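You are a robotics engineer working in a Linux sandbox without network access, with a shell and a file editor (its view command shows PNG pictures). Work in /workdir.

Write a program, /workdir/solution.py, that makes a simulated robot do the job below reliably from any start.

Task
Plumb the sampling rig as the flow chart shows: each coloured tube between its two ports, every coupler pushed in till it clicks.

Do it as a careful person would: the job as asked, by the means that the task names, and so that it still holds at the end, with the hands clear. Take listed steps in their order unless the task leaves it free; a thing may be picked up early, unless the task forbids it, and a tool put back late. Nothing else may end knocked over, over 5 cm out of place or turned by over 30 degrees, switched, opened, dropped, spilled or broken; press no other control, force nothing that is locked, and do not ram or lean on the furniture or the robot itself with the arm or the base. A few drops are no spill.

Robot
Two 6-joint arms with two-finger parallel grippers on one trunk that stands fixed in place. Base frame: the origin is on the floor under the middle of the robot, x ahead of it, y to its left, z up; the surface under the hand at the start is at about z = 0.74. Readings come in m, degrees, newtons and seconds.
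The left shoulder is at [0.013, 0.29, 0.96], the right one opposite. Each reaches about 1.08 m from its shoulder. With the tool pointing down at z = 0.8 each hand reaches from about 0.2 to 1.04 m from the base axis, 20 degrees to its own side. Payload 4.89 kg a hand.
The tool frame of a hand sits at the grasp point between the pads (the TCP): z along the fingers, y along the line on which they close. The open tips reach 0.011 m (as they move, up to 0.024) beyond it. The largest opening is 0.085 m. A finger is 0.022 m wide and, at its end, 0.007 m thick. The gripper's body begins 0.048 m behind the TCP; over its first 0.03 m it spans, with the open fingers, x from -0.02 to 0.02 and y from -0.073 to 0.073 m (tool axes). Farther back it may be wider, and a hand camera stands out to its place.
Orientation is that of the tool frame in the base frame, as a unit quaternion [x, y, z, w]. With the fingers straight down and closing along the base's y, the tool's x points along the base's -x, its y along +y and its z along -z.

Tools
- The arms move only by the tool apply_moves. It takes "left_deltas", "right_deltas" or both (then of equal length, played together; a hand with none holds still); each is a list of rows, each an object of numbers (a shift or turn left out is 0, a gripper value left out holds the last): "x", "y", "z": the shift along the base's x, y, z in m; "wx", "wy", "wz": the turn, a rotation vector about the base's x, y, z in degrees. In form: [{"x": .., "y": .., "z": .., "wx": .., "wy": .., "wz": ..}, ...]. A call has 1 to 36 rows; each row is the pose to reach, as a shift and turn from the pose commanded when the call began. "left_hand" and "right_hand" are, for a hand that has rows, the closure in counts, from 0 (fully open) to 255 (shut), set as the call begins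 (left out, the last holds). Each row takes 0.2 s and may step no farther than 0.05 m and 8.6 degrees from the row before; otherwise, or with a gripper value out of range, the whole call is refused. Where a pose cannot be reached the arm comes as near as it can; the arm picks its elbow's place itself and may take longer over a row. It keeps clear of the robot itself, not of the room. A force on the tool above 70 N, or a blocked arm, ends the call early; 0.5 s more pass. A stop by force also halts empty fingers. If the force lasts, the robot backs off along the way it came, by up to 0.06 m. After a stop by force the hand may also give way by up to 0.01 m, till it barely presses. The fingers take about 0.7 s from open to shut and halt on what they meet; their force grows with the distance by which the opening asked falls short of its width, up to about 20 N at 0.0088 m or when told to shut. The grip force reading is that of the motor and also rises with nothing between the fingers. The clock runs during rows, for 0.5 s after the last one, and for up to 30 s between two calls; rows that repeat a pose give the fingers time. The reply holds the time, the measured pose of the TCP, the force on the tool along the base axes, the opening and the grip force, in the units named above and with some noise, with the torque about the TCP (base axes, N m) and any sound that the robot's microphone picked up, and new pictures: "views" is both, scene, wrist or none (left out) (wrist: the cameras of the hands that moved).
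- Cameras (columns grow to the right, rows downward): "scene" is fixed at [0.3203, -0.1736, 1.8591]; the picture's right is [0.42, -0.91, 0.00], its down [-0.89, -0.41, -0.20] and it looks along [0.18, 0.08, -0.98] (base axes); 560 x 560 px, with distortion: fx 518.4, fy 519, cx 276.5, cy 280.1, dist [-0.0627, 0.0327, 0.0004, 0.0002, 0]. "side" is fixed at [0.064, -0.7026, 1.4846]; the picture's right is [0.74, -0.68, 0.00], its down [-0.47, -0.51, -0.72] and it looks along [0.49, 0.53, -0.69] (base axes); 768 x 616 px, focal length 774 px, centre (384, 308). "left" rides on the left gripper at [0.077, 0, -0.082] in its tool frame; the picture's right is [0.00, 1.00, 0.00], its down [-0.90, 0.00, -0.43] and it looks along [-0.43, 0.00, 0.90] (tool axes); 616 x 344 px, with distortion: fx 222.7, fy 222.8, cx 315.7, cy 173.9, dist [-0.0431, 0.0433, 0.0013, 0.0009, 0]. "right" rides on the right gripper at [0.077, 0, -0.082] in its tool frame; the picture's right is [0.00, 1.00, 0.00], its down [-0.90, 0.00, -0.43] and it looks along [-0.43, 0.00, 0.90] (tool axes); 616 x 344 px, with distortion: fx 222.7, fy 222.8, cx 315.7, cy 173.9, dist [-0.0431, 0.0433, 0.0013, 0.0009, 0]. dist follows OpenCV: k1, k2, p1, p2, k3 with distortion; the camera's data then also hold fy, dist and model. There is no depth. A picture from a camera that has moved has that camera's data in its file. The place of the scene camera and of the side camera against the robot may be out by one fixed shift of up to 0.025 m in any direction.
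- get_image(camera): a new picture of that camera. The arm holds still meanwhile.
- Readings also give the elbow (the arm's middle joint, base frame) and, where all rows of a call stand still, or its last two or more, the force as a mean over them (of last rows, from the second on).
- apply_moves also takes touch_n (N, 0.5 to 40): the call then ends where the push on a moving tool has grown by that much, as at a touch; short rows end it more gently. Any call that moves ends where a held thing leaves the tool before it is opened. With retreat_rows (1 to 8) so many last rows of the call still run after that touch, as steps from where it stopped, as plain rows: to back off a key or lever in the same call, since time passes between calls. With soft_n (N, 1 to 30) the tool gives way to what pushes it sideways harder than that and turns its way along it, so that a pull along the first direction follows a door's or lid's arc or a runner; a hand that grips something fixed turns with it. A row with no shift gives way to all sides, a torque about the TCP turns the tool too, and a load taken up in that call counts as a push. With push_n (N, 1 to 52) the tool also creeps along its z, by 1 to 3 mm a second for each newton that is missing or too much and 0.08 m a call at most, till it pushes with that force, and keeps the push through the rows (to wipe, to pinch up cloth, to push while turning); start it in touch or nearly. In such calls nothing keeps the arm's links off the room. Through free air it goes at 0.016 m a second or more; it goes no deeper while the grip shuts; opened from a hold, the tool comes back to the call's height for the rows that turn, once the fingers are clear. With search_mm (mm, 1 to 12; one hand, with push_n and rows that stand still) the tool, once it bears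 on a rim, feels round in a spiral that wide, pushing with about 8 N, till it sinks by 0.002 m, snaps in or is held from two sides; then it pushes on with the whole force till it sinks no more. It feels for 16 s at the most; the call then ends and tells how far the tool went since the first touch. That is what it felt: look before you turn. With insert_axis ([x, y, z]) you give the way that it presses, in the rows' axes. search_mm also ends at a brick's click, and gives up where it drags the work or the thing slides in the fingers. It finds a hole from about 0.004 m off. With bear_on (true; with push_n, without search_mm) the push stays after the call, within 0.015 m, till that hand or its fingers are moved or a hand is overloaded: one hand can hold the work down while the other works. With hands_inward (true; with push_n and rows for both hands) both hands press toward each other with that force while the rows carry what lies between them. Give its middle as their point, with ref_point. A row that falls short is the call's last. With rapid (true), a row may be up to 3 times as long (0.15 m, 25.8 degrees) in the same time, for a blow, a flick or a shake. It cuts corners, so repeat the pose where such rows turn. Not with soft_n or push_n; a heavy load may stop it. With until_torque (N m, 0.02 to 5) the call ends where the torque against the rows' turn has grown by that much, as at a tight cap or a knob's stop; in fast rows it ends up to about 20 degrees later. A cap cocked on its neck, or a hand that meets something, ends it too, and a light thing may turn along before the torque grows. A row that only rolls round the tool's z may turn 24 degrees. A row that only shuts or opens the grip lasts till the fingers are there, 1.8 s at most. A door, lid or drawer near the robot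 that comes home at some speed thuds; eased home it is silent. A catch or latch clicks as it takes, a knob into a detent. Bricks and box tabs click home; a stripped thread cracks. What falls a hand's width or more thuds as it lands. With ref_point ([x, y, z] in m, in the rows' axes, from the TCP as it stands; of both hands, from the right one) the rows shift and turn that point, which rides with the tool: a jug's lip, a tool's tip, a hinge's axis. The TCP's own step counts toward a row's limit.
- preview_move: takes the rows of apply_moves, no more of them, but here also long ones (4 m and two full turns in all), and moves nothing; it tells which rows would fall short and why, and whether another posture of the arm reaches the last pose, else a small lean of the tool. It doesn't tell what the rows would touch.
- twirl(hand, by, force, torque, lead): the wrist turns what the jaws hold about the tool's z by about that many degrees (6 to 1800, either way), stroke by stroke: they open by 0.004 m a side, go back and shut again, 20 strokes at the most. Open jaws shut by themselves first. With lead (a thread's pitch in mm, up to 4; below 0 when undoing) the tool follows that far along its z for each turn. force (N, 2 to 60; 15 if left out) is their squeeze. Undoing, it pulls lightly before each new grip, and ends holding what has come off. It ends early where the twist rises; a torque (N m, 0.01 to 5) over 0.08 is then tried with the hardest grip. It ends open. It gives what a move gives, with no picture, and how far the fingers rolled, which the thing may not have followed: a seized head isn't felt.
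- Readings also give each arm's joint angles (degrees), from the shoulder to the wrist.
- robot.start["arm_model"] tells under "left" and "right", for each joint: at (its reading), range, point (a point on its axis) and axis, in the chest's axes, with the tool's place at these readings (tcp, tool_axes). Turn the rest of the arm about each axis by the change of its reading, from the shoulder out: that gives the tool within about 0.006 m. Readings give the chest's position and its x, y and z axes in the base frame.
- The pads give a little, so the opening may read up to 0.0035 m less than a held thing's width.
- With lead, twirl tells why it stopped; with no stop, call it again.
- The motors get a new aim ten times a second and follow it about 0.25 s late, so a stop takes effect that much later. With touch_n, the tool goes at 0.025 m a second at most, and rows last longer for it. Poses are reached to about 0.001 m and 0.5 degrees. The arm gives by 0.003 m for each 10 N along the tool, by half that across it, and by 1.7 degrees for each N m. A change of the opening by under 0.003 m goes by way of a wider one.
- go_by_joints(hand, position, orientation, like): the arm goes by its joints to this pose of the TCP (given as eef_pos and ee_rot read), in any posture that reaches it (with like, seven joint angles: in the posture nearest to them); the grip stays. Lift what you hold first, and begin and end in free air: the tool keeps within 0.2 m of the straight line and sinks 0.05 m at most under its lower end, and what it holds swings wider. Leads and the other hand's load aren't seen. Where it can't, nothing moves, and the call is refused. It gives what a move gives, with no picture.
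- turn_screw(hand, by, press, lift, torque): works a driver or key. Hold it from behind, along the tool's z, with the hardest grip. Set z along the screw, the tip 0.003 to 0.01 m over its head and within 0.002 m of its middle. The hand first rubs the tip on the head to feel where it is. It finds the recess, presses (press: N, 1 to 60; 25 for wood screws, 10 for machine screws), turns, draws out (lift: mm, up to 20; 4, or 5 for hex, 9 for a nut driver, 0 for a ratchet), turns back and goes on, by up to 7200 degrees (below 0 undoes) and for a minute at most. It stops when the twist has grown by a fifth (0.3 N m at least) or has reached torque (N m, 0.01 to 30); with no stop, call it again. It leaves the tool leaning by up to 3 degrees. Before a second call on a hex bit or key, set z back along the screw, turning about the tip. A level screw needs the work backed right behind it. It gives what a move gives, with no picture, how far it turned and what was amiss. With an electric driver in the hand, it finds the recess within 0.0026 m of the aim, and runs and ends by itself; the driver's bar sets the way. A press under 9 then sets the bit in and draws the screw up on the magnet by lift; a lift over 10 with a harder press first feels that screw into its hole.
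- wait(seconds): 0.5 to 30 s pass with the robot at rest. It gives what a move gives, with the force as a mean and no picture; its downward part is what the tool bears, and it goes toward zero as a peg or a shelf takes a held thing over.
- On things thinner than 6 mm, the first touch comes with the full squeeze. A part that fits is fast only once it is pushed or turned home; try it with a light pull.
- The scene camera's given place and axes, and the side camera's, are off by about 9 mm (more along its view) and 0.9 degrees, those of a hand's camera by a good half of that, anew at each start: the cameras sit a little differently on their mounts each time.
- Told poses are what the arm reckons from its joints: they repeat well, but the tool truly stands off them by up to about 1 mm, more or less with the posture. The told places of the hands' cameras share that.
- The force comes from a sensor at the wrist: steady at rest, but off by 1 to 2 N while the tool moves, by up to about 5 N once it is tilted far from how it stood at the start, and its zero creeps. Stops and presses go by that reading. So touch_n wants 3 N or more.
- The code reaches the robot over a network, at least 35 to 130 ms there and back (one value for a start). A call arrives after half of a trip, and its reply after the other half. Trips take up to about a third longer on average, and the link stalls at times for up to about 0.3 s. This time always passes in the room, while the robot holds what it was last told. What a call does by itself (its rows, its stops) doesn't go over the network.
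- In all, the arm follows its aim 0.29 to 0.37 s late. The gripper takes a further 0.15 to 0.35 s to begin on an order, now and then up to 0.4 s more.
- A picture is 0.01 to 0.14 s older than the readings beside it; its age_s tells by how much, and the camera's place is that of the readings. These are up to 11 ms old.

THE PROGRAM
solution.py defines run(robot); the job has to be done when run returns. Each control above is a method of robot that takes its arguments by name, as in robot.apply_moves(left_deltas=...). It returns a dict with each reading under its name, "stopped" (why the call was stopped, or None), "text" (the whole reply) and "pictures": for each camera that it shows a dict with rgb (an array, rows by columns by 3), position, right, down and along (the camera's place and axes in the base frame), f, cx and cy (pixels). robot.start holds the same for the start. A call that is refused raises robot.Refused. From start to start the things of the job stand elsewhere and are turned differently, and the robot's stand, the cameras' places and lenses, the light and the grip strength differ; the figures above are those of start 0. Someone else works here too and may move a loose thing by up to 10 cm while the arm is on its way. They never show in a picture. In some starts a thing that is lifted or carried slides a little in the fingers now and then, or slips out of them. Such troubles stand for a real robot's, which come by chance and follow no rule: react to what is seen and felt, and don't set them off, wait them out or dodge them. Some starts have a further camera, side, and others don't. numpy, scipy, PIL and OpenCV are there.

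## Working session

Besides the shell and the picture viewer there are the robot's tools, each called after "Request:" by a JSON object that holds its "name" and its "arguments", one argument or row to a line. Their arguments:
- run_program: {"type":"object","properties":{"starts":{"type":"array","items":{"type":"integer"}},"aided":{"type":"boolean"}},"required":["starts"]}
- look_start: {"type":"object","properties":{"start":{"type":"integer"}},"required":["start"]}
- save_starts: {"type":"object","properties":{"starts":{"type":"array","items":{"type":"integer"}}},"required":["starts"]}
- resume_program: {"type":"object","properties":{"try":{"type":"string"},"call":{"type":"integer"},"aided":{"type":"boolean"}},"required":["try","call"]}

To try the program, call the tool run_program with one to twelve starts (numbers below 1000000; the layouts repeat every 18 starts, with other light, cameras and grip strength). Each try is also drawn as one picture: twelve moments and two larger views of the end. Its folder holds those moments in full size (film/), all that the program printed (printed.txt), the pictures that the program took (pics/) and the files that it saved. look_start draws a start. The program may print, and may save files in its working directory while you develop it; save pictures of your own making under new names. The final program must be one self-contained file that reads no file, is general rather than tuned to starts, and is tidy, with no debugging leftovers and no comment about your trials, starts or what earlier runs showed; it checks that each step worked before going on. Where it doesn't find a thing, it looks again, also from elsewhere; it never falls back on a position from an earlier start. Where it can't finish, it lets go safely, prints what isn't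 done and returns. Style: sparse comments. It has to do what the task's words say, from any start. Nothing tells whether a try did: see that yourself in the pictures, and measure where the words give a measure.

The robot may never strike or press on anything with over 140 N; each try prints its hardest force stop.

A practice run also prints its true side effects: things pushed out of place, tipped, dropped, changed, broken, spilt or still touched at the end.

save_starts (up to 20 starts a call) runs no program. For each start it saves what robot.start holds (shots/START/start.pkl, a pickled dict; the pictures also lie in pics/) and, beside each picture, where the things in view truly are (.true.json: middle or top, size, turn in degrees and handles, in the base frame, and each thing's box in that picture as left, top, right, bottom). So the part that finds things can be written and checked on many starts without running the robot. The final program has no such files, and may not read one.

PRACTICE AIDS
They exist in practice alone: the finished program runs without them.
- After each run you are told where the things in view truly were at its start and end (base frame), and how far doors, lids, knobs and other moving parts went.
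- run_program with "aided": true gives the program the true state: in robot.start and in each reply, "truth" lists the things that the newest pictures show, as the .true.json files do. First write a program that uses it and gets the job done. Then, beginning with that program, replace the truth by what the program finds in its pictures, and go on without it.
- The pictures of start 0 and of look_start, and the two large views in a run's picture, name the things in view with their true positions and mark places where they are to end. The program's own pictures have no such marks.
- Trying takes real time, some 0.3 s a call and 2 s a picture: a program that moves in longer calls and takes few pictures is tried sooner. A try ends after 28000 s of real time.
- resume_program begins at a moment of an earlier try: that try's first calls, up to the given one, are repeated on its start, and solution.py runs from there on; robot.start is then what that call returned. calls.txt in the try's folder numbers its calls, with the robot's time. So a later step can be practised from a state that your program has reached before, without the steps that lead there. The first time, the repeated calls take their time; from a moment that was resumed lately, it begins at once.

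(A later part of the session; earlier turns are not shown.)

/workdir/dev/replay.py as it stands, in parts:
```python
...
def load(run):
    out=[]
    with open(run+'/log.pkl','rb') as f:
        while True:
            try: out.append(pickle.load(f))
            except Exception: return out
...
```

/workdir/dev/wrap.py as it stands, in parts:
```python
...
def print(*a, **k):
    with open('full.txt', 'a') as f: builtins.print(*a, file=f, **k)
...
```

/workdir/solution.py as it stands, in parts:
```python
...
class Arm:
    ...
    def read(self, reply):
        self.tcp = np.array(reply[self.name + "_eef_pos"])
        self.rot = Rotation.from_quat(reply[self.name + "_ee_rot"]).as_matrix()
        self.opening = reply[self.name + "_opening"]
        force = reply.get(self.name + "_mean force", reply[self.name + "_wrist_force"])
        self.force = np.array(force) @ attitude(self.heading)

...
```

```bash
cd /workdir && sed -n 128,200p runs/021_start162056/calls.txt | awk '{printf "%s:%s%s ", $1,$2, substr($4,1,1)}'; echo; ls runs/021_start162056/pics | grep png | sed -n 40,80p | tr '\n' ' '; sed -i 's/^for a,b,s in .*/for a,b,s in ((14,20,set()),(46,52,seated),(52,58,seated),(60,66,seated|{"sensor OUT"})):/' dev/t21.py; python - <<'E'
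import glob,json
for f in sorted(glob.glob('/workdir/runs/021_start162056/pics/*left.json'))[19:38]: print(f[-13:],json.load(open(f))['position'],end='; ')
E
```

```text
128:211.6a 129:214.0a 130:214.9a 131:216.5a 132:217.6a 133:218.9a 134:222.5a 135:222.6g 136:222.8g 137:224.5a 138:224.6g 139:224.8g 140:226.9a 141:227.1g 142:227.2g 143:233.2a 144:233.4g 145:233.6g 146:235.3a 147:235.6g 148:235.8g 149:238.6a 150:238.7g 151:238.9g 152:248.3p 153:251.5a 154:253.4a 155:253.5g 156:256.0a 157:257.8a 158:262.7a 159:264.3a 160:264.4g 161:265.8a 162:268.9a 163:271.9a 164:273.8a 165:274.9a 166:276.7a 167:279.0a 168:280.0a 169:281.7a 170:282.9a 171:284.2a 172:287.6a 173:287.7g 174:287.9g 175:289.6a 176:289.7g 177:289.9g 178:292.1a 179:292.2g 180:292.4g 181:297.7a 182:297.9g 183:298.0g 184:299.8a 185:299.9g 186:300.1g 187:302.2a 188:302.4g 189:302.5g 190:309.9p 191:313.1a 192:315.1a 193:315.2g 194:317.6a 195:319.6a 196:323.9a 197:325.4a 198:325.6g 199:326.9a 200:330.4a 
105_right.png 110_right.png 117_right.png 131_left.png 132_right.png 134_left.png 135_right.png 138_left.png 139_right.png 144_right.png 150_right.png 163_left.png 164_right.png 167_left.png 168_right.png 170_left.png 171_right.png 173_left.png 174_right.png 176_left.png 177_right.png 180_left.png 181_right.png 186_left.png 191_left.png 206_left.png 207_right.png 209_left.png 210_right.png 212_left.png 213_right.png 216_left.png 217_right.png 219_left.png 220_right.png 222_left.png 223_right.png 228_right.png 233_right.png 246_left.png 247_right.png 131_left.json [0.4681, 0.1897, 1.0943]; 134_left.json [0.3157, 0.2602, 1.0846]; 138_left.json [0.4833, 0.4604, 1.1145]; 163_left.json [0.4683, 0.1902, 1.0943]; 167_left.json [0.3157, 0.2603, 1.0847]; 170_left.json [0.4835, 0.4605, 1.114]; 173_left.json [0.3262, 0.4401,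 1.0447]; 176_left.json [0.4669, 0.3296, 1.0323]; 180_left.json [0.3588, 0.1704, 1.0197]; 186_left.json [0.5227, 0.2712, 0.867]; 191_left.json [0.4233, 0.1694, 0.8666]; 206_left.json [0.4666, 0.1893, 1.0945]; 209_left.json [0.3144, 0.2589, 1.0839]; 212_left.json [0.4822, 0.4598, 1.1145]; 216_left.json [0.3247, 0.4391, 1.0444]; 219_left.json [0.4658, 0.3294, 1.0327]; 222_left.json [0.3573, 0.1695, 1.0192]; 246_left.json [0.4664, 0.189, 1.0948]; 249_left.json [0.3143, 0.2594, 1.0848]; 
```

View /workdir/v/b.png

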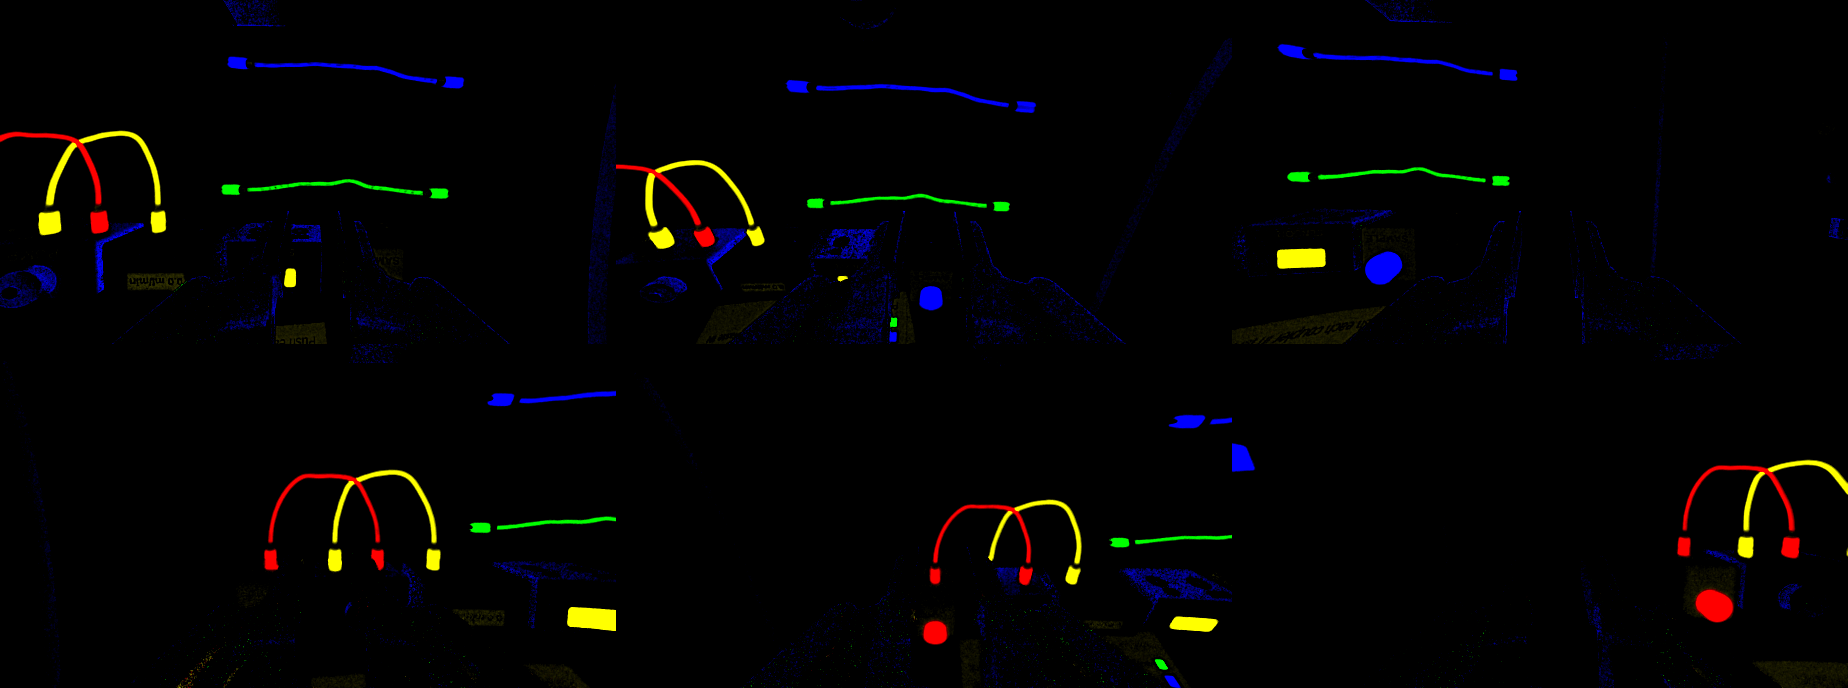

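```bash
cd /workdir && md5sum solution.py final_021.py && wc -l solution.py && python3 -c "import ast;ast.parse(open('solution.py').read());print('ok')" && grep -nE "open\(|imwrite|truth|pickle|np\.load|np\.save" solution.py | head
```

```text
f053c85e072ca78be9a02f1c9b3ed0ec  solution.py
f053c85e072ca78be9a02f1c9b3ed0ec  final_021.py
1128 solution.py
ok
```

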